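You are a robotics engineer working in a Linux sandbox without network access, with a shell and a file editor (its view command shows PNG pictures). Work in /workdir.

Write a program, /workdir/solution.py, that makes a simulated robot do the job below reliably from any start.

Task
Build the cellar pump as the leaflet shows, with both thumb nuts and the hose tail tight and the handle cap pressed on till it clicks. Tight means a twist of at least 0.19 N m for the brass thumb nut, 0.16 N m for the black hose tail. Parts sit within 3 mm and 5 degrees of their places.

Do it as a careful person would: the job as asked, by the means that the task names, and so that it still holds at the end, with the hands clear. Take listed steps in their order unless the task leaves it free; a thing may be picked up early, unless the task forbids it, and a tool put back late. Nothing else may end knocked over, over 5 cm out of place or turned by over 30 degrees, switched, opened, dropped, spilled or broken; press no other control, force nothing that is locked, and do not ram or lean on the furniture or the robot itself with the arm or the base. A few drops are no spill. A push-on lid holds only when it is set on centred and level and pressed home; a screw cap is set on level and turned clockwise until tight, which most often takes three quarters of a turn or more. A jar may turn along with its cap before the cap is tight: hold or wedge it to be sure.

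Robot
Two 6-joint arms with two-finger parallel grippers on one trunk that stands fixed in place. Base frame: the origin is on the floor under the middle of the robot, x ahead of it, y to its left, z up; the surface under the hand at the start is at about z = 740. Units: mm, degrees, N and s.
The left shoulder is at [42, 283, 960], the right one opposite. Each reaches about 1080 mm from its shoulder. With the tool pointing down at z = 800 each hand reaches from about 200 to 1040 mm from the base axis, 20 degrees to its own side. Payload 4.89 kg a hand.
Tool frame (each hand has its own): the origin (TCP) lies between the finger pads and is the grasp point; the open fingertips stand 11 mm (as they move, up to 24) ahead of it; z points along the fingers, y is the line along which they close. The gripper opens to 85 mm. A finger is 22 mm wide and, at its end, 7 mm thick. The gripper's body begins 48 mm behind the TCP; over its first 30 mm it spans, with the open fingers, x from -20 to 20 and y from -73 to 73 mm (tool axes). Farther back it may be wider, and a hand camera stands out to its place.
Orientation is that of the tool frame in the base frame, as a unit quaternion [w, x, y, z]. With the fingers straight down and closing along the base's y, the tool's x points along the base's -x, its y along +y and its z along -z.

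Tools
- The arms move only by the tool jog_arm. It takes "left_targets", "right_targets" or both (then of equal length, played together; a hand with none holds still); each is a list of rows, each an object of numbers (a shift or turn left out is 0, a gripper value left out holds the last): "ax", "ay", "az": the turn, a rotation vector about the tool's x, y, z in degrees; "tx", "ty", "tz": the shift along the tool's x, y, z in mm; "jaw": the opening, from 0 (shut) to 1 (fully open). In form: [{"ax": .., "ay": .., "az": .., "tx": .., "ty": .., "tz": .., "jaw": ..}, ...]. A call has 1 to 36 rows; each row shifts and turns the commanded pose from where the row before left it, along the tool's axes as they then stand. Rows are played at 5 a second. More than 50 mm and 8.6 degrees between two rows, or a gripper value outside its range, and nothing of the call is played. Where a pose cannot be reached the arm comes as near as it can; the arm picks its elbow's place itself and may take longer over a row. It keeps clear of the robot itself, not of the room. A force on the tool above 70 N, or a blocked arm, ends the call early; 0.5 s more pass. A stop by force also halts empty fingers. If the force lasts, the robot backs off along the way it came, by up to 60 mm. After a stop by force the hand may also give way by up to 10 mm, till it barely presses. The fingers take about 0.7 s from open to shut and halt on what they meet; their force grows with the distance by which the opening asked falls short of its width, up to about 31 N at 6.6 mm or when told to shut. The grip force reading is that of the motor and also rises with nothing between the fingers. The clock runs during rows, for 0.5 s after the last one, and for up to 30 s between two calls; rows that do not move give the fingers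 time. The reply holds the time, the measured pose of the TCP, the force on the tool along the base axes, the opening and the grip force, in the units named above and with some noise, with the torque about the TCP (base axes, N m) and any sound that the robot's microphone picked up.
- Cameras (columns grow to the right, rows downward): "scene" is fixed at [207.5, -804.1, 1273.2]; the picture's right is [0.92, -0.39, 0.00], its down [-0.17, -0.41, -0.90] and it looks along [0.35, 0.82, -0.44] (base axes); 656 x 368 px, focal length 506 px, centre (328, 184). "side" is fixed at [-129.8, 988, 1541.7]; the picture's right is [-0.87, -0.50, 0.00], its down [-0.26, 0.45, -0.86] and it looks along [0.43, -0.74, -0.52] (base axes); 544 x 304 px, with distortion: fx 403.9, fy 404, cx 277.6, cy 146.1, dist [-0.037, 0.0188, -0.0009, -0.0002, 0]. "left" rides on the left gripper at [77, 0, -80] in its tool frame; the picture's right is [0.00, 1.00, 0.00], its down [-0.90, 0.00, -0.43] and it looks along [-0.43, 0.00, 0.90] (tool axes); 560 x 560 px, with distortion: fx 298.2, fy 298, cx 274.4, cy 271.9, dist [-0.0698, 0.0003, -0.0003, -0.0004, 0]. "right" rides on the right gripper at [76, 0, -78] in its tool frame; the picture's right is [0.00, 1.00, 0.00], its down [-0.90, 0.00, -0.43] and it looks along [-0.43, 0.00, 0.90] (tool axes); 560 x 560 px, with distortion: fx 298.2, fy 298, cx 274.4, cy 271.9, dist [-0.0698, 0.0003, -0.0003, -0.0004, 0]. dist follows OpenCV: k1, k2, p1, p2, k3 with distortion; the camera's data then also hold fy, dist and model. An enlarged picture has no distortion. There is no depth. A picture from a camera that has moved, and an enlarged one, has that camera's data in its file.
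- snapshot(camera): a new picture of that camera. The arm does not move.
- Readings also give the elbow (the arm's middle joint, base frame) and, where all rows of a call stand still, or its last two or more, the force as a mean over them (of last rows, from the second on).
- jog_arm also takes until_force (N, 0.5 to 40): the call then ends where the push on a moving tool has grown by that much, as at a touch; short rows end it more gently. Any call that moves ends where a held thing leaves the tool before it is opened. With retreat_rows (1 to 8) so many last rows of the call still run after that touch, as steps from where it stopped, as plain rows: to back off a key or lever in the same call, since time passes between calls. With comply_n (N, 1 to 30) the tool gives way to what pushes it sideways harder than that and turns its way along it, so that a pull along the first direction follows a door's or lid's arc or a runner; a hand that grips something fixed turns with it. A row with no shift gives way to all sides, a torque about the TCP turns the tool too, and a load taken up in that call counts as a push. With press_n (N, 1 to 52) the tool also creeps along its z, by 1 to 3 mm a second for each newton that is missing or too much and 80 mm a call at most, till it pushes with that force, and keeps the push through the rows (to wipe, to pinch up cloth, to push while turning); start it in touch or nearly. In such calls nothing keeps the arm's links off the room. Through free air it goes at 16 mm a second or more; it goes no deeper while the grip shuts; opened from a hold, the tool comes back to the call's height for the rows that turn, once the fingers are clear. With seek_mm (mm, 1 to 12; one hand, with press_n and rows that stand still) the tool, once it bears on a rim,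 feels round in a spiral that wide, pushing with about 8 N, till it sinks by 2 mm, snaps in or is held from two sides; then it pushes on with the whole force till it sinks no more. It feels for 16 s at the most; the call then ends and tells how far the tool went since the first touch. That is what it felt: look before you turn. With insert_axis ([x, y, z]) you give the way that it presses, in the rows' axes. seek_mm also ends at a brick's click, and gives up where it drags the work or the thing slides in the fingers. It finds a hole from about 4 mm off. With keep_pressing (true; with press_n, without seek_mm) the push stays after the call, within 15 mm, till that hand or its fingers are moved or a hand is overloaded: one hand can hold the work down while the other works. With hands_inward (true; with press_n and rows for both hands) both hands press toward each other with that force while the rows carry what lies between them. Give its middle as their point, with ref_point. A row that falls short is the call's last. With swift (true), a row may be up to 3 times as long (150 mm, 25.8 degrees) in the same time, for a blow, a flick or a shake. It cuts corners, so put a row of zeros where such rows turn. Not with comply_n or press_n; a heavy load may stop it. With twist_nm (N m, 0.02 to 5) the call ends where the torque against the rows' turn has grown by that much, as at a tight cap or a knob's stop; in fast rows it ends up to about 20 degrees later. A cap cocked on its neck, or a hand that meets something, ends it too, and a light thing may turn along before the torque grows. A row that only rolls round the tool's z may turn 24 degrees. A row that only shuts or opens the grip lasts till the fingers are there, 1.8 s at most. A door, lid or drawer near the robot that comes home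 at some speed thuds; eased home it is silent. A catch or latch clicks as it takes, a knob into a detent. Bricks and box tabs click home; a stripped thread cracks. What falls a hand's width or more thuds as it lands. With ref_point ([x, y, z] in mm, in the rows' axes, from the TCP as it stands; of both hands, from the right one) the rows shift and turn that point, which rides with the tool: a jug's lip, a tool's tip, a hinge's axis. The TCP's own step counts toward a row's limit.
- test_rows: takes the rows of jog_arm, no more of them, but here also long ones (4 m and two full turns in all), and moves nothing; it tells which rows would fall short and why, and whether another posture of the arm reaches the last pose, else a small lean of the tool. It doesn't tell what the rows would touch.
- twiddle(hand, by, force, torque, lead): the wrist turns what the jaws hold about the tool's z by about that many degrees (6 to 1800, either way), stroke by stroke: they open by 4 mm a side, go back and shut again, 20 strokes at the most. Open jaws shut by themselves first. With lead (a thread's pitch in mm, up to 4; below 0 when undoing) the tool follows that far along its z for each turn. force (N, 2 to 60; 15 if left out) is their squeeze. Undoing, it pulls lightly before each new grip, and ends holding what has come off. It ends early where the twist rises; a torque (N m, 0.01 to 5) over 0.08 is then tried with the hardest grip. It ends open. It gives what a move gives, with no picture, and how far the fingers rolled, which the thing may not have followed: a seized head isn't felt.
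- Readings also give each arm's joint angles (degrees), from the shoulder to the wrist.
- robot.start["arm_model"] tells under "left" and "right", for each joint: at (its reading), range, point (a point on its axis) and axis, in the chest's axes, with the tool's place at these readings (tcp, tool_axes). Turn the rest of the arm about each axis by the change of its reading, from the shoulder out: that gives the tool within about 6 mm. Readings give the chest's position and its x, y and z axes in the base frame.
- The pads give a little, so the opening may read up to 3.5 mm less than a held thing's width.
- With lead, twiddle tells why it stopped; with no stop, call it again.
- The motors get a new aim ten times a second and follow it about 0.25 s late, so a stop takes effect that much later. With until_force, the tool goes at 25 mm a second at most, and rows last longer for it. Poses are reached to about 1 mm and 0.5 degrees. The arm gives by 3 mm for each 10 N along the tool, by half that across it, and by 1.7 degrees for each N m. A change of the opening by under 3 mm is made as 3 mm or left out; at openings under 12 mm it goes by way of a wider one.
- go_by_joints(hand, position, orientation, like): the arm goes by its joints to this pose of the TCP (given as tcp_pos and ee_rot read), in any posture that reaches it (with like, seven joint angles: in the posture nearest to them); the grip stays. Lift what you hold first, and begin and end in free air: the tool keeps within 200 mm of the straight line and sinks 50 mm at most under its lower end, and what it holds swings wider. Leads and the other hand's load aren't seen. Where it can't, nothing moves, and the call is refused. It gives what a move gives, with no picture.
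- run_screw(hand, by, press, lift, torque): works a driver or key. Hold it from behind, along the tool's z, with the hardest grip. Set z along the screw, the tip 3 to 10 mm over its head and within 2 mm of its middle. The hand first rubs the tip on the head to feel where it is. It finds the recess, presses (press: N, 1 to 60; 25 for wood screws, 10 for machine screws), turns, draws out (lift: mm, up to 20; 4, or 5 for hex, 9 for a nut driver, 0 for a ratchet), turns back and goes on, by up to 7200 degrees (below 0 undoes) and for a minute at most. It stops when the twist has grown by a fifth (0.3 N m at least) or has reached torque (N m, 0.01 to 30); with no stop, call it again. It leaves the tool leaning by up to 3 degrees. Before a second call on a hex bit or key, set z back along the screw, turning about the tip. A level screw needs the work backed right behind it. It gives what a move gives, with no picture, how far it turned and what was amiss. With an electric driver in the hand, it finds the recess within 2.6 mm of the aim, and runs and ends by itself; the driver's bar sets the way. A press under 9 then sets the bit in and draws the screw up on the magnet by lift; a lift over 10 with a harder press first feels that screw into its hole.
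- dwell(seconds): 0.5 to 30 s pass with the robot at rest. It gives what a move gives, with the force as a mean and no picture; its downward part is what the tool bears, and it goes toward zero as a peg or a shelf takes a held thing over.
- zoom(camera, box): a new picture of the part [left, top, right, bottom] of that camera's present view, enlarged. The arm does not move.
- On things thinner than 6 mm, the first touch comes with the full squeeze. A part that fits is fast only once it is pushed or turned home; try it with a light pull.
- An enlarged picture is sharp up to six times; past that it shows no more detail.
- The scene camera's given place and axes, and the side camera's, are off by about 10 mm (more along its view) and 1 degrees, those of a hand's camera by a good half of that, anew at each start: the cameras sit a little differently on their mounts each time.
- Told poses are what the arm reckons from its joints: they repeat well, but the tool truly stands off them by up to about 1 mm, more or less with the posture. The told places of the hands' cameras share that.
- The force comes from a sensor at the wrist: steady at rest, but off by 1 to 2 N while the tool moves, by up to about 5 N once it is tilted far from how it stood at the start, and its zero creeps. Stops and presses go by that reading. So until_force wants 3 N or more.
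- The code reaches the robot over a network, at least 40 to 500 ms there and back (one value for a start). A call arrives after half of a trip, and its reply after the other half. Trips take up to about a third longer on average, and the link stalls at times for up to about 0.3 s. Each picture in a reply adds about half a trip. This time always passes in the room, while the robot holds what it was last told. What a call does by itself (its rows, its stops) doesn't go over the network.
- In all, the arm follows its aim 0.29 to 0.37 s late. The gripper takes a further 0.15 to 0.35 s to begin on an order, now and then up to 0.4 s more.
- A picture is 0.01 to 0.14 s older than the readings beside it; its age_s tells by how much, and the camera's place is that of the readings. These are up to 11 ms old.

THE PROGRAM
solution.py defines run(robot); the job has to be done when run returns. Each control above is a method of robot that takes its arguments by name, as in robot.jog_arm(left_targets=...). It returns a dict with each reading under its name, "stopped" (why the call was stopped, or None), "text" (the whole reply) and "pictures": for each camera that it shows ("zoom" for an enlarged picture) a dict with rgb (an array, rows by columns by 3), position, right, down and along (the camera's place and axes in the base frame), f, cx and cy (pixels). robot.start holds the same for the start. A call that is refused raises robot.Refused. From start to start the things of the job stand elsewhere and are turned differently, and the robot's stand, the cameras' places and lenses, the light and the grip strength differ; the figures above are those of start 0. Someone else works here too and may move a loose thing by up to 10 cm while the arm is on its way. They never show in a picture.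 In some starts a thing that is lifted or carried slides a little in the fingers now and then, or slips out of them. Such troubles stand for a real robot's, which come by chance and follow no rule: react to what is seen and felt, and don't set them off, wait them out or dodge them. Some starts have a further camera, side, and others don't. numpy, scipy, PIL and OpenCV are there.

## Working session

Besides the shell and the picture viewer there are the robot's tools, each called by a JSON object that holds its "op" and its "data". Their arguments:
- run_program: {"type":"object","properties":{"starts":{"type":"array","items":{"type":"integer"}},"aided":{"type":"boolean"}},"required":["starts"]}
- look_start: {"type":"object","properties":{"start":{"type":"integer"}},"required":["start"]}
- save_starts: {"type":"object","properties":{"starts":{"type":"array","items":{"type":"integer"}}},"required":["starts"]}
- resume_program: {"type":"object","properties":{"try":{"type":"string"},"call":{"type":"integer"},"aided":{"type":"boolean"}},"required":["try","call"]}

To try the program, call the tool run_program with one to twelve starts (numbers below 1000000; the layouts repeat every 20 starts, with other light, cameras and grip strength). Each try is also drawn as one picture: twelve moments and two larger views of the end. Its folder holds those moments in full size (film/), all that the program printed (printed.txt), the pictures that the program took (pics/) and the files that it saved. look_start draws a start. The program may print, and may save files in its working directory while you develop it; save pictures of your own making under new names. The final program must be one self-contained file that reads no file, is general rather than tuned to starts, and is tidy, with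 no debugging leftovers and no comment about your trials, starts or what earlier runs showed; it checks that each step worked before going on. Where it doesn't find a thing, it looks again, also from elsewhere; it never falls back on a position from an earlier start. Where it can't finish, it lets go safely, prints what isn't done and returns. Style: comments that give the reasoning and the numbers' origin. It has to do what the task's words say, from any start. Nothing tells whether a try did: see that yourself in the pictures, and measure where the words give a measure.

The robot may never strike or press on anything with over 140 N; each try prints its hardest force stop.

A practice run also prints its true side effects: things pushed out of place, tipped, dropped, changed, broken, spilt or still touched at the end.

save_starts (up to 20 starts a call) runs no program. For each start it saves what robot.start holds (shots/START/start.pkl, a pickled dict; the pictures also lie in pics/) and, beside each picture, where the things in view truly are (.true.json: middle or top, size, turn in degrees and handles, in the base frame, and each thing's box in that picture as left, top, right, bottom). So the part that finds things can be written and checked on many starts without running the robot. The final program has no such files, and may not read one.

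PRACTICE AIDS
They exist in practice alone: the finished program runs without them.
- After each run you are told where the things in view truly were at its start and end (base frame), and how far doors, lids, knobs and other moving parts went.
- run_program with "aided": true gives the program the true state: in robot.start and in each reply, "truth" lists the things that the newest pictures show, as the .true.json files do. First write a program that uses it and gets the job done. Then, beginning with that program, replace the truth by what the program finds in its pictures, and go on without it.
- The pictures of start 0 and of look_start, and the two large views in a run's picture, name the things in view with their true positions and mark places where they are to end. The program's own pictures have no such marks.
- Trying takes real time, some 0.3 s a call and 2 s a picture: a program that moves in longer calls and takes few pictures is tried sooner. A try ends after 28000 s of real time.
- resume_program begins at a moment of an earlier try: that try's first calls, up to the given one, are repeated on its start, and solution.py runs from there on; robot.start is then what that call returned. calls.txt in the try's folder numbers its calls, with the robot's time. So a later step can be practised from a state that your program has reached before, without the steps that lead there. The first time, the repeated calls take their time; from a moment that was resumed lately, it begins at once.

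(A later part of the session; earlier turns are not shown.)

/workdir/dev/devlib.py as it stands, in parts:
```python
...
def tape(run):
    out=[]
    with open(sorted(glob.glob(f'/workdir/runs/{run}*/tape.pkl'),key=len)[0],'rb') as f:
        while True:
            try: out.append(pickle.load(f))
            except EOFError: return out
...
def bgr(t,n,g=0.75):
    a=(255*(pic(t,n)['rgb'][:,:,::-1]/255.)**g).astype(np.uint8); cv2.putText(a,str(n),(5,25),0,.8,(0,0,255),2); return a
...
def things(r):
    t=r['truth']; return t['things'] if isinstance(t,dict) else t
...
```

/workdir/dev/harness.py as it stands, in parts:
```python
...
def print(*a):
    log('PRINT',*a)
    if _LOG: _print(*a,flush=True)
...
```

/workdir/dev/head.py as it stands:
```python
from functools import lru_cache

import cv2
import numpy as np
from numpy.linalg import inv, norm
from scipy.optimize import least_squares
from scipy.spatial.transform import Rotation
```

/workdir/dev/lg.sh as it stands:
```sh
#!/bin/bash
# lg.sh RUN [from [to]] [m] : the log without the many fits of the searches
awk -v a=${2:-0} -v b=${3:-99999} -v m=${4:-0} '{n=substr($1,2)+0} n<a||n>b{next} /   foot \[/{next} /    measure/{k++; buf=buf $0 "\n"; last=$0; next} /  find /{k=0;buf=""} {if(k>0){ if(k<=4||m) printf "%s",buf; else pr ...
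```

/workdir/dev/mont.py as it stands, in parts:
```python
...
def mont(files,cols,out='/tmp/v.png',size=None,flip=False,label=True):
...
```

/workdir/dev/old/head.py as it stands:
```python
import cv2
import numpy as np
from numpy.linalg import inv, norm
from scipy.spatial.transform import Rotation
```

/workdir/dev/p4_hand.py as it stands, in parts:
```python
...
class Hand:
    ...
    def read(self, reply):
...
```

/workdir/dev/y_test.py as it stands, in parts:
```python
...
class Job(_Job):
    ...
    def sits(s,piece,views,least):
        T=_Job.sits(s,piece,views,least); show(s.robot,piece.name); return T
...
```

{"op": "run_program", "data": {"starts": [0,10,19,3], "aided": true}}

```text
start 0: the program ran to its end; ended at 403 s after 176 calls; force stops 0; side effects: none; picture: runs/017_start0/film.png
truly, at the start (base frame, mm): slotted strainer ring middle [471.0, 187.0, 762.0], turned -179.0 degrees; yellow pump casing middle [634.0, 310.0, 774.0], turned 156.0 degrees; white ceramic shaft middle [495.0, -145.0, 785.0], turned -90.0 degrees; red impeller middle [580.0, -155.0, 773.0], turned -90.0 degrees; blue sealing ring middle [693.0, 155.0, 765.0], turned -90.0 degrees; pump motor middle [737.0, -294.0, 796.0], turned 172.0 degrees; green valve poppet middle [399.0, -223.0, 754.0], turned 175.0 degrees; brass thumb nut middle [662.0, 6.0, 760.0], turned 21.0 degrees; brass thumb nut middle [603.0, -215.0, 760.0], turned 173.0 degrees; black hose tail middle [489.0, -302.0, 769.0], turned -154.0 degrees; yellow handle cap middle [695.0, -110.0, 774.0], turned -90.0 degrees; pump foot middle [560.0, 5.0, 791.0], turned -90.0 degrees; pump work board middle [600.0, 5.0, 759.0], turned -90.0 degrees; pump leaflet middle [872.0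, 5.0, 873.0], turned -90.0 degrees
truly, at the end (base frame, mm): slotted strainer ring middle [560.0, 5.0, 772.0], turned -150.0 degrees; yellow pump casing middle [537.0, 5.0, 804.0], turned -90.0 degrees; red impeller middle [560.0, 5.0, 807.0], turned -90.0 degrees; blue sealing ring middle [562.0, 5.0, 805.0], turned -90.0 degrees; pump motor middle [560.0, 6.0, 853.0], turned 90.0 degrees; green valve poppet middle [399.0, -223.0, 754.0], turned 175.0 degrees; brass thumb nut middle [662.0, 6.0, 760.0], turned 21.0 degrees; brass thumb nut middle [603.0, -215.0, 760.0], turned 173.0 degrees; black hose tail middle [490.0, -305.0, 769.0], turned -110.0 degrees; yellow handle cap middle [560.0, 6.0, 911.0], turned -91.0 degrees
With the shaft: the shaft is not on its seat.
With the sealing ring: an arm was stopped: stopped in row 6 (left hand): the held thing left the tool; the commanded pose is now the measured one.
With the sealing ring: the sealing ring is not seen in the fingers.
The pump is built.
sim 403 cpu 81 calls 176

start 10: the program ran to its end; ended at 720 s after 304 calls; force stops 0; side effects: none; picture: runs/017_start10/film.png
truly, at the start (base frame, mm): slotted strainer ring middle [486.0, 163.0, 761.0], turned 13.0 degrees; yellow pump casing middle [649.0, 297.0, 774.0], turned 55.0 degrees; white ceramic shaft middle [545.0, -145.0, 785.0], turned -90.0 degrees; red impeller middle [615.0, -168.0, 773.0], turned -166.0 degrees; blue sealing ring middle [743.0, 155.0, 765.0], turned -90.0 degrees; pump motor middle [722.0, -314.0, 796.0], turned -105.0 degrees; green valve poppet middle [567.0, -365.0, 750.0], turned -5.0 degrees; brass thumb nut middle [720.0, 93.0, 760.0], turned -74.0 degrees; brass thumb nut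 middle [786.0, 64.0, 760.0], turned -115.0 degrees; black hose tail middle [481.0, -153.0, 762.0], turned 149.0 degrees; yellow handle cap middle [717.0, -68.0, 774.0], turned 87.0 degrees; pump foot middle [610.0, 5.0, 791.0], turned -90.0 degrees; pump work board middle [650.0, 5.0, 759.0], turned -90.0 degrees; pump leaflet middle [922.0, 5.0, 873.0], turned -90.0 degrees
truly, at the end (base frame, mm): slotted strainer ring middle [610.0, 5.0, 772.0], turned 71.0 degrees; yellow pump casing middle [586.0, 6.0, 804.0], turned -91.0 degrees; white ceramic shaft middle [545.0, -145.0, 785.0], turned -90.0 degrees; red impeller middle [615.0, -168.0, 773.0], turned -166.0 degrees; blue sealing ring middle [743.0, 155.0, 765.0], turned -90.0 degrees; pump motor middle [722.0, -314.0, 796.0], turned -106.0 degrees; green valve poppet middle [541.0, 6.0, 827.0], turned -167.0 degrees; brass thumb nut middle [720.0, 93.0, 760.0], turned -74.0 degrees; brass thumb nut middle [786.0, 64.0, 760.0], turned -115.0 degrees; black hose tail middle [541.0, 6.0, 840.0], turned -107.0 degrees; yellow handle cap middle [717.0, -68.0, 774.0], turned 87.0 degrees
With the valve poppet: the valve poppet cannot be handed over.
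With the valve poppet: the valve poppet does not go on.
With the hose tail: the hose tail is not on its seat.
With the hose tail: the hose tail is not on its thread.
The pump is built.
sim 720 cpu 119 calls 304

start 19: the program ran to its end; ended at 373 s after 178 calls; force stops 0; side effects: none; picture: runs/017_start19/film.png
truly, at the start (base frame, mm): slotted strainer ring middle [598.0, 178.0, 762.0], turned -59.0 degrees; yellow pump casing middle [727.0, 362.0, 773.0], turned -129.0 degrees; white ceramic shaft middle [645.0, -145.0, 785.0], turned -90.0 degrees; red impeller middle [730.0, -155.0, 773.0], turned -90.0 degrees; blue sealing ring middle [843.0, 155.0, 765.0], turned -90.0 degrees; pump motor middle [786.0, -311.0, 796.0], turned 57.0 degrees; green valve poppet middle [546.0, -195.0, 754.0], turned 65.0 degrees; brass thumb nut middle [803.0, 5.0, 760.0], turned 9.0 degrees; brass thumb nut middle [824.0, -191.0, 760.0], turned 156.0 degrees; black hose tail middle [573.0, -305.0, 761.0], turned 68.0 degrees; yellow handle cap middle [828.0, -118.0, 774.0], turned -173.0 degrees; pump foot middle [710.0, 5.0, 791.0], turned -90.0 degrees; pump work board middle [750.0, 5.0, 759.0], turned -90.0 degrees
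truly, at the end (base frame, mm): slotted strainer ring middle [711.0, 5.0, 772.0], turned -29.0 degrees; yellow pump casing middle [686.0, 5.0, 804.0], turned -90.0 degrees; white ceramic shaft middle [645.0, -145.0, 785.0], turned -90.0 degrees; red impeller middle [730.0, -155.0, 773.0], turned -90.0 degrees; blue sealing ring middle [843.0, 155.0, 765.0], turned -90.0 degrees; pump motor middle [786.0, -311.0, 796.0], turned 57.0 degrees; green valve poppet middle [691.0, -275.0, 766.0], turned 54.0 degrees; brass thumb nut middle [803.0, 5.0, 760.0], turned 9.0 degrees; brass thumb nut middle [824.0, -191.0, 760.0], turned 156.0 degrees; black hose tail middle [573.0, -304.0, 761.0], turned 62.0 degrees; yellow handle cap middle [828.0, -118.0, 774.0], turned -173.0 degrees
With the valve poppet: the valve poppet does not go on.
With the valve poppet: the valve poppet does not go on.
With the valve poppet: the valve poppet does not go on.
Stopped, as the valve poppet failed 3 times. Not done: shaft, impeller, sealing ring, motor, thumb nut, thumb nut, valve poppet, hose tail, handle cap
sim 373 cpu 94 calls 178

start 3: the program ran to its end; ended at 254 s after 107 calls; force stops 0; side effects: none; picture: runs/017_start3/film.png
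truly, at the start (base frame, mm): slotted strainer ring middle [558.0, 188.0, 762.0], turned 51.0 degrees; yellow pump casing middle [729.0, 336.0, 774.0], turned 1.0 degrees; white ceramic shaft middle [595.0, -145.0, 785.0], turned -90.0 degrees; red impeller middle [806.0, -199.0, 773.0], turned 83.0 degrees; blue sealing ring middle [793.0, 155.0, 765.0], turned -90.0 degrees; pump motor middle [739.0, -364.0, 794.0], turned -74.0 degrees; green valve poppet middle [553.0, -254.0, 766.0], turned -70.0 degrees; brass thumb nut middle [691.0, 228.0, 760.0], turned 89.0 degrees; brass thumb nut middle [732.0, 138.0, 760.0], turned 172.0 degrees; black hose tail middle [496.0, -134.0, 757.0], turned 154.0 degrees; yellow handle cap middle [795.0, -110.0, 774.0], turned -90.0 degrees; pump foot middle [660.0, 5.0, 791.0], turned -90.0 degrees; pump work board middle [700.0, 5.0, 759.0], turned -90.0 degrees; pump leaflet middle [974.0, -15.0, 873.0], turned -90.0 degrees
truly, at the end (base frame, mm): slotted strainer ring middle [660.0, 6.0, 772.0], turned 81.0 degrees; yellow pump casing middle [637.0, 6.0, 804.0], turned -90.0 degrees; white ceramic shaft middle [595.0, -145.0, 785.0], turned -90.0 degrees; red impeller middle [806.0, -199.0, 773.0], turned 83.0 degrees; blue sealing ring middle [660.0, 4.0, 803.0], turned -86.0 degrees; pump motor middle [739.0, -364.0, 794.0], turned -74.0 degrees; green valve poppet middle [553.0, -254.0, 766.0], turned -70.0 degrees; brass thumb nut middle [691.0, 228.0, 760.0], turned 89.0 degrees; brass thumb nut middle [732.0, 138.0, 760.0], turned 172.0 degrees; black hose tail middle [496.0, -134.0, 757.0], turned 154.0 degrees; yellow handle cap middle [795.0, -110.0, 774.0], turned -90.0 degrees
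With the sealing ring: the sealing ring is not seen in the fingers.
With the sealing ring: the sealing ring is not seen in the fingers.
With the sealing ring: the sealing ring is not where it was.
Stopped, as the sealing ring failed 3 times. Not done: shaft, impeller, sealing ring, motor, thumb nut, thumb nut, valve poppet, hose tail, handle cap
sim 254 cpu 59 calls 107
```

```bash
cd /workdir; ls runs/017_start0; dev/lg.sh 017_start0 38 | grep -v "^#[0-9]* [0-9]*s  *measure" | cut -c1-200
```

```text
calls.txt
ck_0.pkl
ck_1.pkl
ck_2.pkl
ck_3.pkl
ck_4.pkl
ck_5.pkl
ck_6.pkl
film
film.png
log.txt
pics
printed.txt
solution.py
states.pkl
tape.pkl
#38 72s touch [559.7 5.4 809.6] [ 0.2 -0.2 1.8]
#38 72s correction [-2.63 -0.97 6.71 0.44 -0.03 -0.39] foot [559.82 5.42 752. ] [ -0.01 0.06 -90.15] cost 15.04
#44 78s find casing 0.67 (array([-283.88, 62.88, 21.83]), 0)
#44 78s find motor 0.54 (array([298.61, 176.17, 44.1 ]), 0)
#44 78s find handle cap 0.56 (array([115.03, 134.54, 20.26]), 0)
#44 78s find impeller 0.58 (array([160.16, 19.57, 20.74]), 0)
#44 78s find hose tail 0.46 (array([310.35, -69.3 , 18.07]), 104)
#44 78s find sealing ring 0.76 (array([-149.98, 132.46, 11.71]), 1)
#44 78s find strainer ring 0.73 (array([-182.06, -89.9 , 9.95]), 0)
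#44 78s find thumb nut 0.88 (array([219.71, 45.19, 7.06]), 14)
#44 78s find thumb nut 0.66 (array([ -0.91, 101.31, 6.76]), 2)
#44 78s find valve poppet 0.53 (array([ 228.35, -160.82, 2.47]), 0)
#44 78s grip left [470.4 187.71 776.51 0. 0.02 -0.15] merit 14.94 of 72
#47 114s find strainer ring 0.75 (array([-181.26, -89.36, 8.61]), 0)
#50 124s closed 58.0 [0.3 0. 1. ]
#52 128s survey left [ 0.26 0.27 -0.27] [-0. 0.05 0.13] 0.54
#52 128s held strainer ring 0.68 [-0.03 0.19 0.76] [ 0.05 -0.19 -0. ]
#52 128s off [ 0.94 -0.46 -39.99] 0.39 grasp [-0.72 0.03 24.38] [ 0. 0. -1.]
#54 134s lowered True [-0.12 -0.13 -0.71] [ 0.2 -0.2 1.2] [ 0.02 -0.04 0.01]
#56 137s survey left [ 0.31 0.15 -0.48] [0.01 0.03 0.17] 0.66
#56 137s sits strainer ring 0.7 [ 0.08 -0.22 -0.56] [-0.23 0.03 0. ]
#56 137s TRUTH {'name': 'slotted strainer ring', 'centre': [560.0, 5.0, 772.0], 'yaw': -150.0, 'tilt': 0, 'foot_top_z': [762.0, 782.0]}
#56 137s #### checkpoint 0 cpu 42.09 real 250
#56 137s grip left [623.45 289.13 772.47 0.03 0. 23.53] merit 14.19 of 12
#58 140s find casing 0.76 (array([-283.67, 63.26, 21.41]), 0)
#61 150s closed 72.0 [ 0.3 -0.4 0.7]
#63 156s survey left [ 0.39 -0.01 0.04] [ 0.01 -0.02 -0.07] 0.57
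#63 156s held casing 0.63 [-0.15 -0.41 0.01] [ 0.17 0.13 -0.09]
#63 156s off [ 0. -0.35 -62.1 ] 0.12 grasp [ 0.07 0.16 20.96] [-0. 0. -1.]
#68 169s lowered True [ 0.46 -0.23 -0.9 ] [ 0.5 -0.7 -0.1] [ 0.1 -0.03 0. ]
#70 171s survey left [ 0.11 -0.36 -0.77] [-0. 0.02 -0.18] 0.52
#70 171s sits casing 0.72 [0.26 0.87 0.31] [ 1.28 -0.08 0.17]
#70 171s TRUTH {'name': 'yellow pump casing', 'centre': [537.0, 5.0, 804.0], 'yaw': -90.0, 'tilt': 1, 'foot_top_z': [780.0, 827.0]}
#70 171s #### checkpoint 1 cpu 44.65 real 324
#70 171s grip right [ 494.42 -144.41 822.61 0. 0. -0.15] merit 16.71 of 144
#73 178s find shaft 0.81 (array([150.77, -65.57, 32.99]), 0)
#76 185s closed 5.9 [-0.2 0.3 -0.1]
#79 192s survey right [ 0.59 -0.27 -1.16] [ 0.06 0.03 -0.09] 0.66
#80 192s survey left [ 1.05 -0.82 -1.29] [-0.08 0.01 -0.14] 0.6
#80 192s held shaft 0.82 [0.27 0.63 0.28] [0.14 0.14 0. ]
#80 192s off [ -1.31 -0.47 -35.12] 0.24 grasp [-0.67 -0.27 72.13] [ 0. -0. -1.]
#82 199s lowered True [0.38 0.07 0.12] [0. 0.3 1. ] [-0.03 -0.03 0.01]
#84 201s survey right [ 0.55 -0.2 -1.13] [ 0.05 0.02 -0.1 ] 0.66
#85 201s survey left [ 0.93 -0.86 -1.22] [-0.07 0.02 -0.17] 0.56
#85 201s sits shaft 0.74 [ 0.22 0.14 11.26] [0.03 0.1 0. ]
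#85 201s TRUTH {'name': 'white ceramic shaft', 'centre': [560.0, 5.0, 799.0], 'yaw': -90.0, 'tilt': 0, 'foot_top_z': [766.0, 832.0]}
#86 201s survey right [ 0.56 -0.25 -1.1 ] [ 0.05 0.01 -0.09] 0.67
#87 201s survey left [ 0.89 -0.87 -1.2 ] [-0.07 0.03 -0.17] 0.56
#87 201s sits shaft 0.75 [ 0.23 0.15 11.34] [ 0.03 0.09 -0. ]
#87 201s TRUTH {'name': 'white ceramic shaft', 'centre': [560.0, 5.0, 799.0], 'yaw': -90.0, 'tilt': 0, 'foot_top_z': [766.0, 832.0]}
#87 201s PRINT With the shaft: the shaft is not on its seat.
#94 212s find shaft 0.46 (array([ 0.92, -0.39, 46.78]), 0)
#94 212s grip right [559.41 4.5 836.39 -0.01 -0.02 -0.15] merit 14.02 of 144
#97 223s find shaft 0.63 (array([ 0.93, -0.83, 46.78]), 0)
#98 223s survey right [ 0.63 -0.36 -1.03] [ 0.05 0.02 -0.11] 0.66
#98 223s sits shaft 0.74 [0.12 0.06 0.29] [ 0.05 0.2 -0. ]
#98 223s TRUTH {'name': 'white ceramic shaft', 'centre': [560.0, 5.0, 799.0], 'yaw': -90.0, 'tilt': 0, 'foot_top_z': [766.0, 832.0]}
#98 223s #### checkpoint 2 cpu 53.88 real 420
#98 223s grip right [ 578.97 -154.76 799.7 -0.07 0.03 -0.15] merit 16.76 of 144
#100 228s find impeller 0.69 (array([160.43, 20.1 , 20.82]), 0)
#103 236s closed 19.9 [ 0. -0.1 0.4]
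#105 240s survey right [ 0.62 -0.17 -1.04] [ 0.06 0.02 -0.1 ] 0.65
#105 240s held impeller 0.59 [0.32 0.12 0.29] [ 0.17 -0.21 -0. ]
#105 240s off [ -0.72 -0.37 -61.21] 0.25 grasp [ 0.42 -0.32 48.22] [ 0. 0. -1.]
#110 252s lowered True [0.48 0.54 0.22] [ 0. -0.2 1.2] [ 0.04 -0.03 0.02]
#112 254s survey right [ 0.33 -0.31 -1.13] [ 0.03 0.02 -0.07] 0.67
#112 254s sits impeller 0.6 [-0.26 0.08 0.6 ] [ 0.33 0.13 -0. ]
#112 254s TRUTH {'name': 'red impeller', 'centre': [560.0, 5.0, 807.0], 'yaw': -90.0, 'tilt': 0, 'foot_top_z': [786.0, 829.0]}
#112 254s #### checkpoint 3 cpu 55.93 real 479
#112 254s grip left [693.03 154.97 782.93 0.22 1.05 -0.15] merit 16.6 of 144
#115 262s find sealing ring 0.87 (array([-150.07, 132.95, 11.74]), 0)
#118 270s closed 42.0 [ 0.2 -0.8 1.9]
#120 274s survey left [ 0.31 -0.25 -0.91] [-0.08 0.03 -0.15] 0.61
#120 274s held sealing ring 0.72 [-1.56 0.18 1.84] [ 0.03 1.21 -0. ]
#120 274s off [ 1.74 -0.91 -47.32] 1.13 grasp [ 1.87 0.18 21.89] [-0.02 -0. -1. ]
#124 285s lowered True [ 0.36 -0.51 3.29] [ 0.7 -0.4 1.1] [0.04 0.15 0.01]
#125 287s lowered True [ 0.76 -0.51 3.29] [ 0.6 -0.3 1.5] [0. 0.17 0.01]
#127 289s survey left [ 0.1 0.29 -1.12] [-0.1 0.06 -0.09] 0.51
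#127 289s sits sealing ring 0.8 [ 1.85 -0.71 5.02] [ 0.03 -0.73 0. ]
#127 289s TRUTH {'name': 'blue sealing ring', 'centre': [562.0, 4.0, 810.0], 'yaw': -90.0, 'tilt': 1, 'foot_top_z': [805.0, 814.0]}
#127 289s held sealing ring 0.37 [-1.68 -0.2 6.49] [ 0.3 19.45 -0.06]
#128 292s ~ jog_arm stopped in row 6 (left hand): the held thing left the tool; the commanded pose is now the measured one
#128 292s PRINT With the sealing ring: an arm was stopped: stopped in row 6 (left hand): the held thing left the tool; the commanded pose is now the measured one.
#131 298s survey left [ 0.4 0.03 -0.92] [-0.04 0.09 -0.1 ] 0.47
#132 298s survey right [-0.24 0.46 -0.76] [-0. 0.04 -0.15] 0.44
#132 298s held sealing ring 0.15 [-1.33 -0.11 -0.5 ] [-0.24 -7.42 -0. ]
#132 298s PRINT With the sealing ring: the sealing ring is not seen in the fingers.
#142 322s find sealing ring 0.75 (array([ 0.59, 0.98, 52.26]), 0)
#142 322s grip right [560.78 4.81 827.49 0.05 -0.03 -0.15] merit -0.74 of 60
#145 334s find sealing ring 0.91 (array([ 0.67, 0.91, 51.73]), 1)
#146 334s survey right [ 0.36 -0.43 -1.42] [ 0.04 0.02 -0.08] 0.63
#146 334s sits sealing ring 0.87 [0.27 1.36 0.37] [0.79 0.03 0. ]
#146 334s TRUTH {'name': 'blue sealing ring', 'centre': [561.0, 5.0, 805.0], 'yaw': -90.0, 'tilt': 1, 'foot_top_z': [801.0, 810.0]}
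#146 334s #### checkpoint 4 cpu 74.39 real 657
#146 334s grip right [ 735.2 -293.67 826.05 0.02 0.01 6.48] merit 16.87 of 72
#148 340s find motor 0.6 (array([299.13, 177.45, 43.5 ]), 0)
#151 348s closed 55.7 [0.9 0.8 0.4]
#153 353s survey right [ 0.35 -0.62 -0.9 ] [-0.02 0.01 0.08] 0.71
#153 353s held motor 0.63 [ 0.51 -0.38 -0.09] [ 0.03 0.03 -0.06]
#153 353s off [ -0.07 -0.48 -38.24] 0.29 grasp [-0.05 -0.5 74.46] [-0. -0. -1.]
#155 360s lowered True [ 0.08 -0.1 -0.26] [ 0. 0.1 -4.3] [ 0.03 -0.02 0.01]
#157 362s survey right [ 0.4 -0.48 -0.89] [-0.12 0.04 0.33] 0.62
#157 362s sits motor 0.59 [-0.3 0.03 0.02] [ 0.1 -0.03 -0.03]
#157 362s TRUTH {'name': 'pump motor', 'centre': [560.0, 5.0, 853.0], 'yaw': 90.0, 'tilt': 0, 'foot_top_z': [809.0, 897.0]}
#157 362s #### checkpoint 5 cpu 77.19 real 704
#157 362s grip right [ 694.06 -109.95 794. -0.05 0. 88.27] merit 14.98 of 12
#159 368s find handle cap 0.8 (array([114.73, 135.05, 19.61]), 0)
#162 375s closed 8.1 [-0.5 0. 1. ]
#164 380s survey right [ 0.19 0.16 -0.49] [-0.07 0.04 -0.34] 0.58
#164 380s held handle cap 0.69 [-0.11 -0.23 0.24] [-0.79 -0.05 0.78]
#164 380s off [ 0.16 0.03 -30.67] 1.49 grasp [ 0.29 -0.23 42.82] [ 0. 0.01 -1. ]
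#167 386s lowered True [0.26 0.15 7.47] [-0.4 0.5 2.1] [-0.07 -0.07 0.02]
#168 386s survey right [ 0.31 0.11 -0.39] [-0.1 -0.02 -0.25] 0.58
#168 386s sits handle cap 0.7 [0.27 0.05 7.25] [-0.37 0.2 0.63]
#168 386s TRUTH {'name': 'yellow handle cap', 'centre': [560.0, 5.0, 912.0], 'yaw': -91.0, 'tilt': 1, 'foot_top_z': [890.0, 934.0]}
#169 389s pressed 15 [560.6 6.2 931.4] [ 0. 0.3 14.4]
#170 391s ~ jog_arm heard: snap
#170 391s pressed 28 [560.8 6.2 930.4] [-2.2 -1.6 27.1]
#171 393s pressed 40 [561.4 6.4 928.9] [-3.8 -3.4 40.2]
#172 395s pressed 52 [561.7 6.5 928.7] [-5.3 -2.2 52.6]
#172 395s EXP the handle cap does not click
#173 395s survey right [ 0.16 0.26 -0.12] [-0.1 -0.01 -0.38] 0.56
#173 395s sits handle cap 0.71 [ 0.76 -0.56 5.71] [ 0.54 0.17 -0.95]
#173 395s TRUTH {'name': 'yellow handle cap', 'centre': [561.0, 6.0, 911.0], 'yaw': -91.0, 'tilt': 0, 'foot_top_z': [889.0, 933.0]}
#175 398s survey right [ 0.35 0.1 -0.38] [-0.08 -0.04 -0.25] 0.58
#175 398s sits handle cap 0.73 [0.59 0.05 5.97] [-0.04 -0.01 -0.76]
#175 398s TRUTH {'name': 'yellow handle cap', 'centre': [560.0, 6.0, 911.0], 'yaw': -91.0, 'tilt': 0, 'foot_top_z': [889.0, 933.0]}
#175 398s #### checkpoint 6 cpu 81.19 real 791
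#175 398s PRINT The pump is built.
#176 403s PRINT sim 403 cpu 81 calls 176
```

```bash
cd /workdir; dev/lg.sh 017_start3 44 | grep -v "^#[0-9]* [0-9]*s  *measure" | cut -c1-200 | tail -75
```

```text
#44 73s find casing 0.68 (array([-353.62, 68.1 , 21.52]), 0)
#44 73s find motor 0.52 (array([369.04, 79.99, 42.28]), 8)
#44 73s find handle cap 0.59 (array([114.87, 134.8 , 20.64]), 0)
#44 73s find impeller 0.62 (array([203.92, 145.98, 21.22]), 0)
#44 73s find hose tail 0.53 (array([ 139.84, -162.89, 6.29]), 104)
#44 73s find sealing ring 0.73 (array([-149.99, 132.36, 12.81]), 0)
#44 73s find strainer ring 0.71 (array([-182.94, -102.62, 9.93]), 0)
#44 73s find thumb nut 0.89 (array([-222.5 , 31.56, 7.93]), 10)
#44 73s find thumb nut 0.73 (array([-132.87, 71.3 , 7.49]), 1)
#44 73s find valve poppet 0.41 (array([ 259.92, -105.7 , 14.54]), 0)
#44 73s grip left [557.41 188.19 776.59 -0.03 0.06 -0.1 ] merit 14.83 of 72
#47 109s find strainer ring 0.84 (array([-182.58, -102.06, 8.46]), 0)
#50 118s closed 57.7 [-0.8 -0.3 0.3]
#52 122s survey left [ 0.06 0.16 -0.47] [-0.01 0. 0.18] 0.55
#52 122s held strainer ring 0.73 [ 0.35 0.01 -0.41] [ 0.04 -0.04 0. ]
#52 122s off [ 0.36 0.24 -38.92] 0.07 grasp [ 0.23 -0.35 25.25] [-0.01 0. -1. ]
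#57 132s lowered True [ 0.61 0.25 -1.18] [-0.6 -0.2 0.1] [ 0.04 -0.1 0.01]
#59 134s survey left [ 0.25 0.17 -0.71] [ 0.01 -0.01 0.2 ] 0.67
#59 134s sits strainer ring 0.71 [-0.04 0.04 -0.42] [-0.83 -0.06 0. ]
#59 134s TRUTH {'name': 'slotted strainer ring', 'centre': [660.0, 5.0, 772.0], 'yaw': 81.0, 'tilt': 0, 'foot_top_z': [762.0, 782.0]}
#59 134s #### checkpoint 0 cpu 39.18 real 241
#59 134s grip left [728.4 358.58 772.26 -0.1 0.05 -47.04] merit 13.36 of 12
#61 138s find casing 0.78 (array([-353.74, 68.43, 21.33]), 0)
#64 148s closed 72.2 [-0.8 -0.1 0.3]
#66 153s survey left [ 0.09 -0.05 0.35] [0.01 0.05 0.02] 0.56
#66 153s held casing 0.65 [ 0.3 0. -0.36] [-0.13 -0.03 0.02]
#66 153s off [ -0.95 0.61 -60.65] 0.39 grasp [ 0.3 0.22 21.3 ] [-0. 0. -1.]
#68 161s lowered True [ 0.02 0.05 -1.25] [-0.9 0.4 1.3] [-0.07 -0.15 0. ]
#70 164s survey left [ 0.31 -0.53 -0.75] [-0.03 -0.04 0.18] 0.55
#70 164s sits casing 0.76 [-0.32 0.49 0.12] [ 1.18 0.05 -0.17]
#70 164s TRUTH {'name': 'yellow pump casing', 'centre': [636.0, 5.0, 804.0], 'yaw': -90.0, 'tilt': 1, 'foot_top_z': [780.0, 827.0]}
#70 164s #### checkpoint 1 cpu 42.05 real 298
#70 164s grip left [792.34 154.85 784.14 -0. 0.06 -0.1 ] merit 16.71 of 144
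#72 168s find sealing ring 0.89 (array([-149.97, 132.86, 11.5 ]), 0)
#75 176s closed 42.2 [-0.5 0. 1.8]
#77 181s survey left [-0.02 0.08 -0.81] [-0.01 -0.04 0.16] 0.65
#77 181s held sealing ring 0.76 [-1.15 0.03 1.79] [ 0.06 1.32 -0. ]
#77 181s off [ 1.14 0.92 -47.6 ] 1.32 grasp [ 1.01 0.03 22.81] [-0.02 -0. -1. ]
#79 188s lowered True [ 1.39 -0.33 4.78] [-1. 0.1 1.1] [ 0. -0.17 0.01]
#80 190s lowered True [ 1.19 -0.23 4.78] [-0.7 0.1 1.4] [-0.01 -0.11 0.01]
#82 192s survey left [ 0.29 0.42 -1.12] [-0.08 0.01 0.14] 0.63
#82 192s sits sealing ring 0.28 [ 0.07 -0.01 3.52] [ 0.28 -0.27 -0. ]
#82 192s TRUTH {'name': 'blue sealing ring', 'centre': [661.0, 5.0, 807.0], 'yaw': -89.0, 'tilt': 3, 'foot_top_z': [800.0, 813.0]}
#82 192s held sealing ring 0.47 [ 2.84 -1.38 -5.59] [-0.37 -5.35 -0.01]
#85 199s survey left [-0.33 0.58 -0.92] [-0.06 -0.01 0.41] 0.6
#86 199s survey right [-0.54 0.23 0.01] [ 0.04 -0.02 0.51] 0.59
#86 199s held sealing ring 0.07 [-0.13 0.39 -0.53] [-0.03 1.51 0. ]
#86 199s PRINT With the sealing ring: the sealing ring is not seen in the fingers.
#91 213s survey left [-0.42 0.51 -0.69] [-0.04 -0.03 0.42] 0.6
#92 213s survey right [-0.34 0.61 0.18] [ 0.05 -0.02 0.51] 0.6
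#92 213s held sealing ring 0.05 [-0.47 0.43 -0.14] [-0.03 -0.35 0. ]
#92 213s PRINT With the sealing ring: the sealing ring is not seen in the fingers.
#102 238s find sealing ring 0.41 (array([-0.48, 0.26, 53.94]), 0)
#102 238s grip left [659.96 5.56 829.27 -0.01 -0.02 -0.1 ] merit 3.15 of 104
#105 246s find sealing ring 0.23 (array([ 0.39, -3.97, 56.83]), 72)
#105 246s PRINT With the sealing ring: the sealing ring is not where it was.
#106 251s PRINT Stopped, as the sealing ring failed 3 times. Not done: shaft, impeller, sealing ring, motor, thumb nut, thumb nut, valve poppet, hose tail, handle cap
#107 254s PRINT sim 254 cpu 59 calls 107
```

```bash
cd /workdir; cat > /tmp/a.py <<'EOF'
exec(open('/workdir/dev/devlib.py').read())
t=tape('017_start0')
print([ (i,x[0]) for i,x in enumerate(t) if 114<i<147 and x[0]=='zoom'])
mont([bgr(t,n) for n in (115,117,120,127,131,132)],3,520)
EOF
cat dev/mont.py; python3 /tmp/a.py
```

```text
import sys,cv2,numpy as np
def mont(files,cols,out='/tmp/v.png',size=None,flip=False,label=True):
    ims=[]
    for f in files:
        a=cv2.imread(f) if isinstance(f,str) else f
        if flip: a=a[::-1,::-1].copy()
        if size: a=cv2.resize(a,(size,int(size*a.shape[0]/a.shape[1])),interpolation=cv2.INTER_AREA if size<a.shape[1] else cv2.INTER_CUBIC)
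        if label and isinstance(f,str): cv2.putText(a,'/'.join(f.split('/')[-1:])[:-4],(3,14),0,0.5,(0,255,255),1)
        ims.append(a)
    h=max(a.shape[0] for a in ims); w=max(a.shape[1] for a in ims)
    rows=(len(ims)+cols-1)//cols
    M=np.zeros((rows*h,cols*w,3),np.uint8)
    for i,a in enumerate(ims): M[i//cols*h:i//cols*h+a.shape[0],i%cols*w:i%cols*w+a.shape[1]]=a
    cv2.imwrite(out,M)
if __name__=='__main__':
    out,cols,size,flip=sys.argv[1],int(sys.argv[2]),int(sys.argv[3]),int(sys.argv[4])
    mont(sys.argv[5:],cols,out,size or None,flip)
[(115, 'zoom'), (117, 'zoom'), (120, 'zoom'), (127, 'zoom'), (131, 'zoom'), (132, 'zoom'), (139, 'zoom'), (140, 'zoom'), (141, 'zoom'), (142, 'zoom'), (145, 'zoom'), (146, 'zoom')]Traceback (most recent call last):
  File "/tmp/a.py", line 4, in <module>
    mont([bgr(t,n) for n in (115,117,120,127,131,132)],3,520)
    ~~~~^^^^^^^^^^^^^^^^^^^^^^^^^^^^^^^^^^^^^^^^^^^^^^^^^^^^^
  File "/workdir/dev/mont.py", line 14, in mont
    cv2.imwrite(out,M)
    ~~~~~~~~~~~^^^^^^^
cv2.error: OpenCV(4.12.0) :-1: error: (-5:Bad argument) in function 'imwrite'
> Overload resolution failed:
>  - Expected 'filename' to be a str or path-like object
>  - Expected 'filename' to be a str or path-like object
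```

```bash
cd /workdir
cat > /tmp/a.py <<'EOF'
exec(open('/workdir/dev/devlib.py').read())
t=tape('017_start0'); u=tape('017_start3')
mont([bgr(t,n) for n in (117,120,127,131)]+[bgr(u,n) for n in (77,82,85,86,105)],3,size=520)
EOF
python3 /tmp/a.py
```

```text
(no output)
```

View /tmp/v.png

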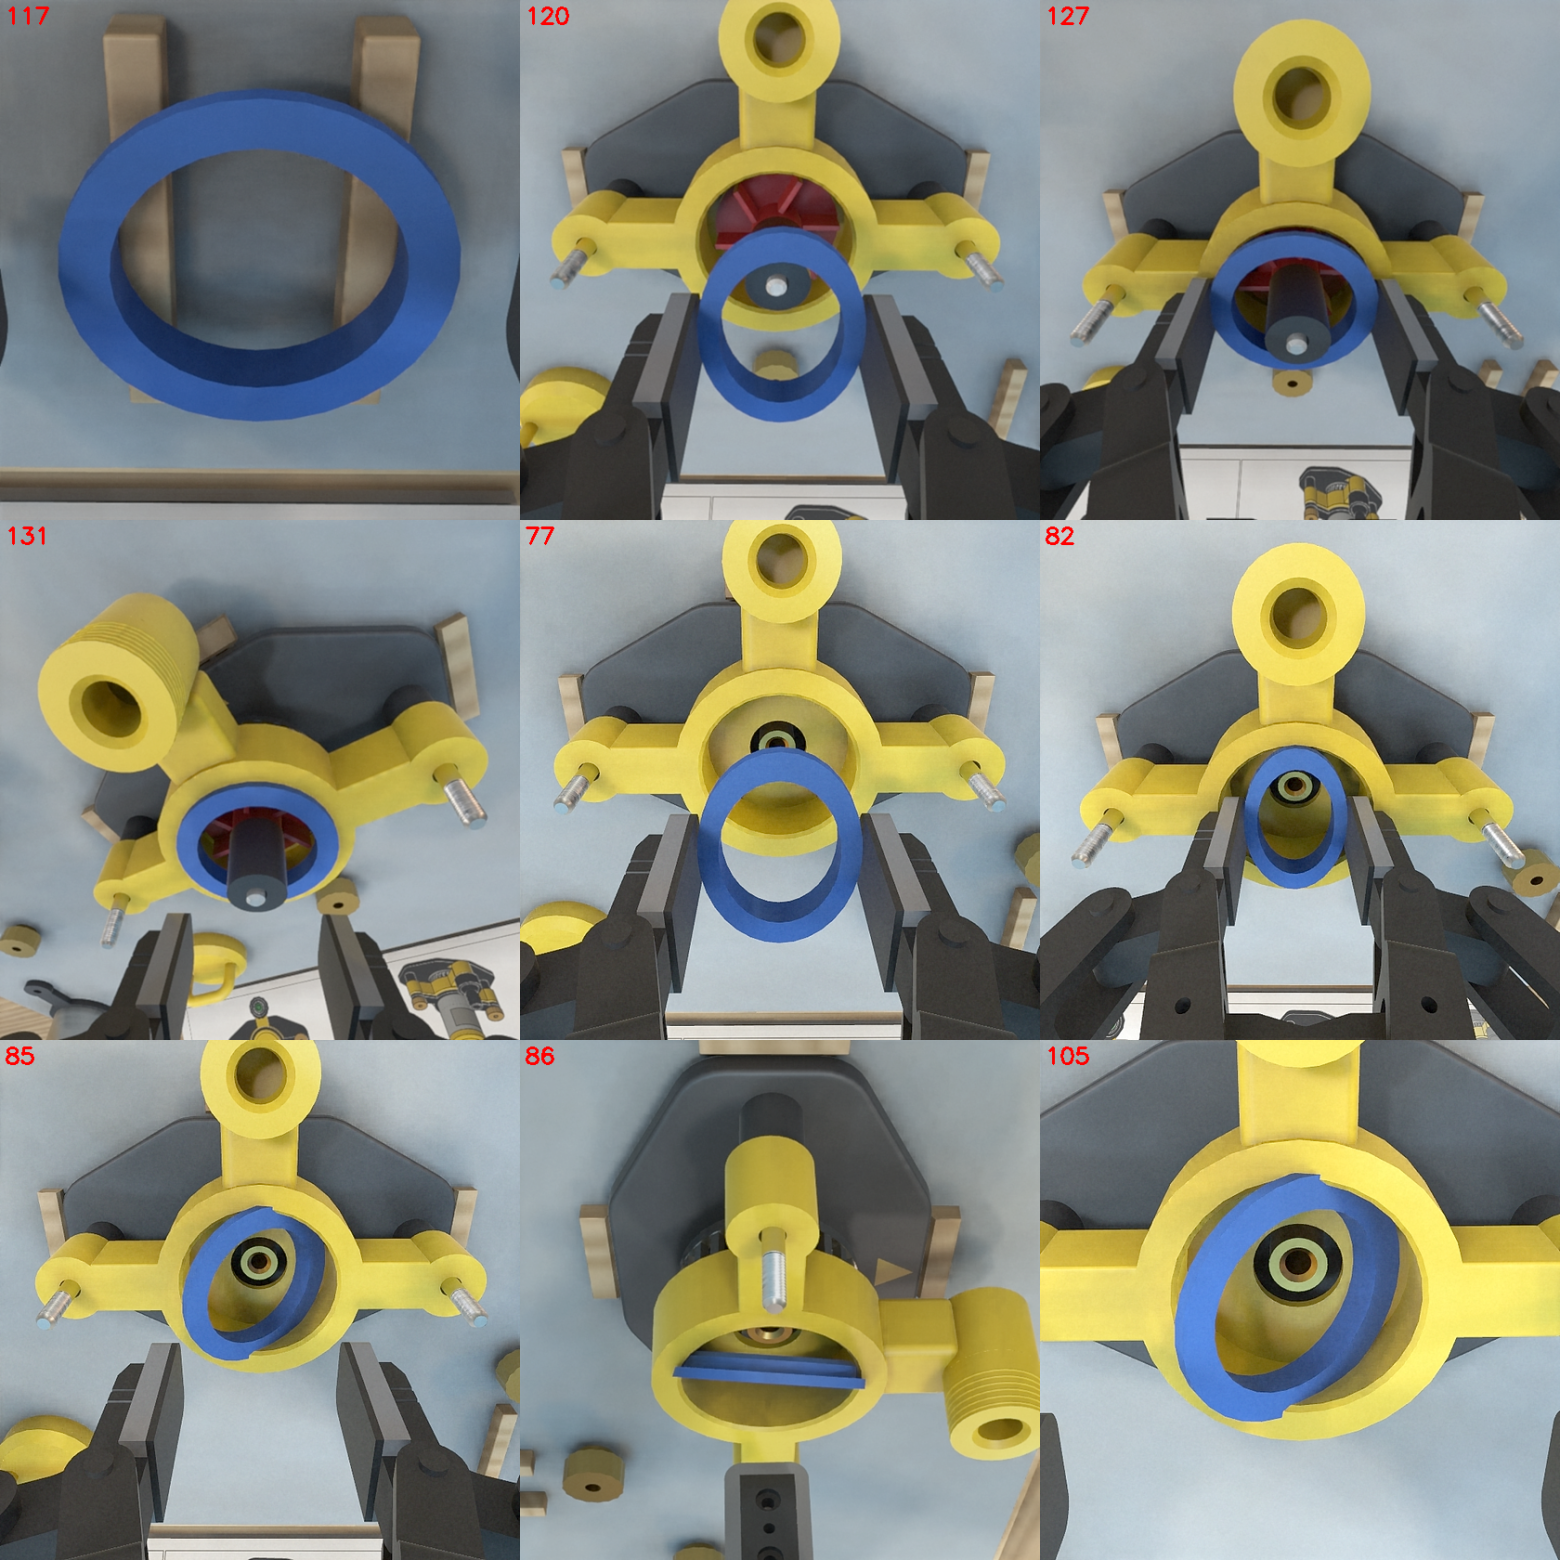

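```bash
cd /workdir; cat > /tmp/a.py <<'EOF'
exec(open('/workdir/dev/devlib.py').read())
for run,a,b,side in (('017_start0',116,130,'left'),('017_start3',74,84,'left'),('016_start3',60,108,None)):
    t=tape(run); print(run)
    for n in range(a,b):
        k,kw,r=t[n]
        s=side or ('left' if 'left_targets' in kw else 'right')
        if k=='jog_arm' and (side or 30<r[s+'_finger_gap']<60): print(n,s,{x:(len(y) if isinstance(y,list) else y) for x,y in kw.items()},r[s+'_tcp_pos'],r[s+'_ee_rot'],r[s+'_finger_gap'],r[s+'_gripper_force'],r[s+'_ft_force'],r[s+'_ft_torque'],(r['stopped'] or '')[:50])
        elif k=='zoom' and side: print(n,'zoom',[ {x:y for x,y in q.items() if x not in('box','name')} for q in things(r) if 'seal' in q['name']])
EOF
python3 /tmp/a.py
```

```text
017_start0
116 left {'left_targets': 21, 'until_force': 6} [693.6, 155.1, 784.0] [-0.002, 0.001, 1.0, 0.0] 75.3 0.0 [-0.2, 0.0, 0.6] [0.0, -0.05, 0.03] 
117 zoom [{'centre': [693.0, 155.0, 765.0], 'size': [59.0, 59.0, 8.0], 'yaw': -90.0, 'tilt': 0, 'foot_top_z': [761.0, 769.0]}]
118 left {'left_targets': 2} [693.5, 155.0, 783.7] [-0.002, 0.001, 1.0, 0.0] 42.0 1.7 [0.2, -0.8, 1.9] [0.1, 0.03, 0.0] 
119 left {'swift': True, 'left_targets': 16} [559.8, 5.6, 869.3] [-0.002, 0.001, 1.0, 0.0] 42.0 1.3 [0.7, -0.2, 0.3] [0.04, 0.07, -0.01] 
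120 zoom [{'centre': [559.0, 6.0, 851.0], 'size': [59.0, 59.0, 8.0], 'yaw': -90.0, 'tilt': 0, 'foot_top_z': [847.0, 855.0]}]
121 left {'swift': True, 'left_targets': 2} [561.2, 5.4, 858.0] [0.009, 0.001, 1.0, 0.001] 42.0 1.2 [0.3, 0.1, 0.2] [-0.01, 0.04, 0.01] 
122 left {'swift': True, 'left_targets': 2} [561.2, 5.4, 858.1] [0.009, 0.001, 1.0, 0.001] 42.0 1.1 [0.3, -0.1, 0.6] [0.02, 0.03, 0.01] 
123 left {'swift': True, 'left_targets': 2} [560.9, 4.5, 857.9] [0.009, 0.001, 1.0, 0.001] 42.0 1.3 [0.4, 0.0, 0.3] [0.0, 0.06, 0.01] 
124 left {'left_targets': 21, 'until_force': 6} [561.4, 4.2, 825.3] [0.008, 0.001, 1.0, 0.0] 58.8 30.9 [0.7, -0.4, 1.1] [0.04, 0.15, 0.01] stopped in row 21 (left hand): the force on the to
125 left {'left_targets': 5, 'until_force': 9} [561.8, 4.2, 825.3] [0.008, 0.001, 1.0, 0.0] 58.8 30.7 [0.6, -0.3, 1.5] [0.0, 0.17, 0.01] stopped in row 5 (left hand): the force on the too
126 left {'left_targets': 5, 'until_force': 12} [562.1, 4.4, 825.4] [0.008, 0.001, 1.0, 0.0] 58.8 31.2 [0.6, -0.2, 1.2] [0.0, 0.13, 0.01] stopped in row 5 (left hand): the force on the too
127 zoom [{'centre': [562.0, 4.0, 810.0], 'size': [59.0, 59.0, 8.0], 'yaw': -90.0, 'tilt': 1, 'foot_top_z': [805.0, 814.0]}]
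128 left {'swift': True, 'left_targets': 6} [562.6, 4.3, 859.8] [0.009, 0.001, 1.0, 0.001] 40.0 0.2 [0.2, 0.0, 0.7] [0.0, 0.01, -0.01] stopped in row 6 (left hand): the held thing left 
129 left {'swift': True, 'left_targets': 8} [558.4, 6.3, 862.0] [0.171, 0.252, 0.951, -0.05] 40.0 0.1 [1.2, -0.7, -0.3] [0.1, 0.14, -0.03] 
017_start3
74 zoom [{'centre': [793.0, 155.0, 765.0], 'size': [59.0, 59.0, 8.0], 'yaw': -90.0, 'tilt': 0, 'foot_top_z': [761.0, 769.0]}]
75 left {'left_targets': 2} [792.7, 155.0, 784.7] [-0.001, 0.0, 1.0, 0.0] 42.2 1.0 [-0.5, 0.0, 1.8] [0.04, -0.13, 0.01] 
76 left {'swift': True, 'left_targets': 16} [659.3, 4.5, 870.7] [-0.001, 0.0, 1.0, 0.0] 42.2 0.7 [-0.8, -0.4, 0.4] [0.08, -0.12, 0.02] 
77 zoom [{'centre': [659.0, 4.0, 851.0], 'size': [59.0, 59.0, 8.0], 'yaw': -90.0, 'tilt': 0, 'foot_top_z': [847.0, 855.0]}]
78 left {'swift': True, 'left_targets': 2} [660.2, 5.7, 859.1] [0.009, 0.0, 1.0, -0.002] 42.2 1.3 [-0.7, -0.4, 0.4] [0.06, -0.1, 0.01] 
79 left {'left_targets': 21, 'until_force': 6} [661.3, 5.1, 827.9] [0.009, 0.0, 1.0, -0.002] 42.2 1.3 [-1.0, 0.1, 1.1] [0.0, -0.17, 0.01] stopped in row 20 (left hand): the force on the to
80 left {'left_targets': 5, 'until_force': 9} [661.1, 5.2, 827.9] [0.011, 0.001, 1.0, -0.003] 42.2 1.0 [-0.7, 0.1, 1.4] [-0.01, -0.11, 0.01] stopped in row 5 (left hand): the force on the too
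81 left {'left_targets': 5, 'until_force': 12} [660.9, 5.1, 827.1] [0.011, 0.001, 1.0, -0.003] 36.3 2.7 [-1.4, -0.4, 0.0] [0.02, -0.17, 0.02] stopped in row 5 (left hand): the force on the too
82 zoom [{'centre': [661.0, 5.0, 807.0], 'size': [59.0, 59.0, 8.0], 'yaw': -89.0, 'tilt': 3, 'foot_top_z': [800.0, 813.0]}]
83 left {'swift': True, 'left_targets': 7} [661.4, 5.6, 873.4] [0.011, 0.001, 1.0, -0.003] 41.1 0.0 [-0.8, -0.2, 0.1] [0.05, -0.11, 0.01] 
016_start3
68 left {'left_targets': 2} [793.2, 154.5, 782.9] [-0.001, 0.002, 1.0, 0.001] 42.2 1.6 [-0.1, -0.4, 2.4] [0.03, -0.08, 0.01] 
69 left {'swift': True, 'left_targets': 16} [660.1, 5.3, 868.6] [-0.001, 0.001, 1.0, 0.001] 42.2 1.2 [-0.6, 0.0, 0.5] [0.01, -0.08, 0.03] 
71 left {'swift': True, 'left_targets': 2} [658.2, 5.3, 857.2] [0.013, 0.001, 1.0, -0.001] 42.2 0.5 [-0.4, 0.0, 0.0] [0.02, -0.04, 0.02] 
72 left {'left_targets': 21, 'until_force': 6} [660.2, 5.7, 830.3] [0.014, 0.001, 1.0, -0.002] 43.3 3.2 [-0.1, 3.9, 2.6] [0.16, -0.13, 0.0] stopped in row 18 (left hand): the force on the to
73 left {'left_targets': 7, 'until_force': 9} [659.6, 6.2, 831.3] [0.013, -0.001, 1.0, -0.001] 40.7 1.1 [-0.2, 1.1, 2.6] [0.13, -0.02, 0.0] stopped in row 3 (left hand): the force on the too
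74 left {'left_targets': 8, 'until_force': 12} [659.7, 5.8, 831.3] [0.013, 0.0, 1.0, -0.001] 41.1 1.1 [-0.9, 1.5, 2.1] [0.06, -0.08, 0.0] stopped in row 5 (left hand): the force on the too
76 left {'swift': True, 'left_targets': 6} [659.0, 5.0, 863.0] [0.014, -0.001, 1.0, -0.003] 40.7 0.1 [-0.9, -0.3, -0.5] [0.05, -0.13, 0.02] 
80 left {'swift': True, 'left_targets': 7} [672.7, 4.9, 871.6] [0.161, 0.0, 0.987, 0.023] 40.7 0.1 [-2.4, -0.1, -0.1] [0.02, -0.32, -0.02] 
85 left {'swift': True, 'left_targets': 9} [670.8, -4.7, 873.3] [0.161, 0.376, 0.911, -0.044] 40.7 0.1 [-1.0, 0.7, 0.3] [-0.04, -0.11, 0.01] 
91 left {'swift': True, 'left_targets': 11} [640.8, 284.6, 881.2] [0.161, 0.376, 0.911, -0.044] 40.7 0.0 [-1.2, -0.2, 0.4] [0.07, -0.17, 0.03] 
92 left {'left_targets': 32, 'until_force': 5} [641.0, 286.1, 777.5] [0.161, 0.376, 0.912, -0.045] 40.7 0.0 [-1.3, 0.0, 1.3] [0.02, -0.19, 0.05] stopped in row 28 (left hand): the force on the to
93 left {'left_targets': 8} [640.0, 285.4, 877.1] [0.161, 0.375, 0.912, -0.044] 57.7 0.0 [-1.8, 0.4, -0.3] [-0.04, -0.26, 0.02] 
105 right {'right_targets': 2} [659.5, 3.0, 831.5] [0.0, -0.261, 0.965, 0.0] 42.2 2.1 [-1.0, -1.3, 7.3] [0.03, 0.09, -0.02] 
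```

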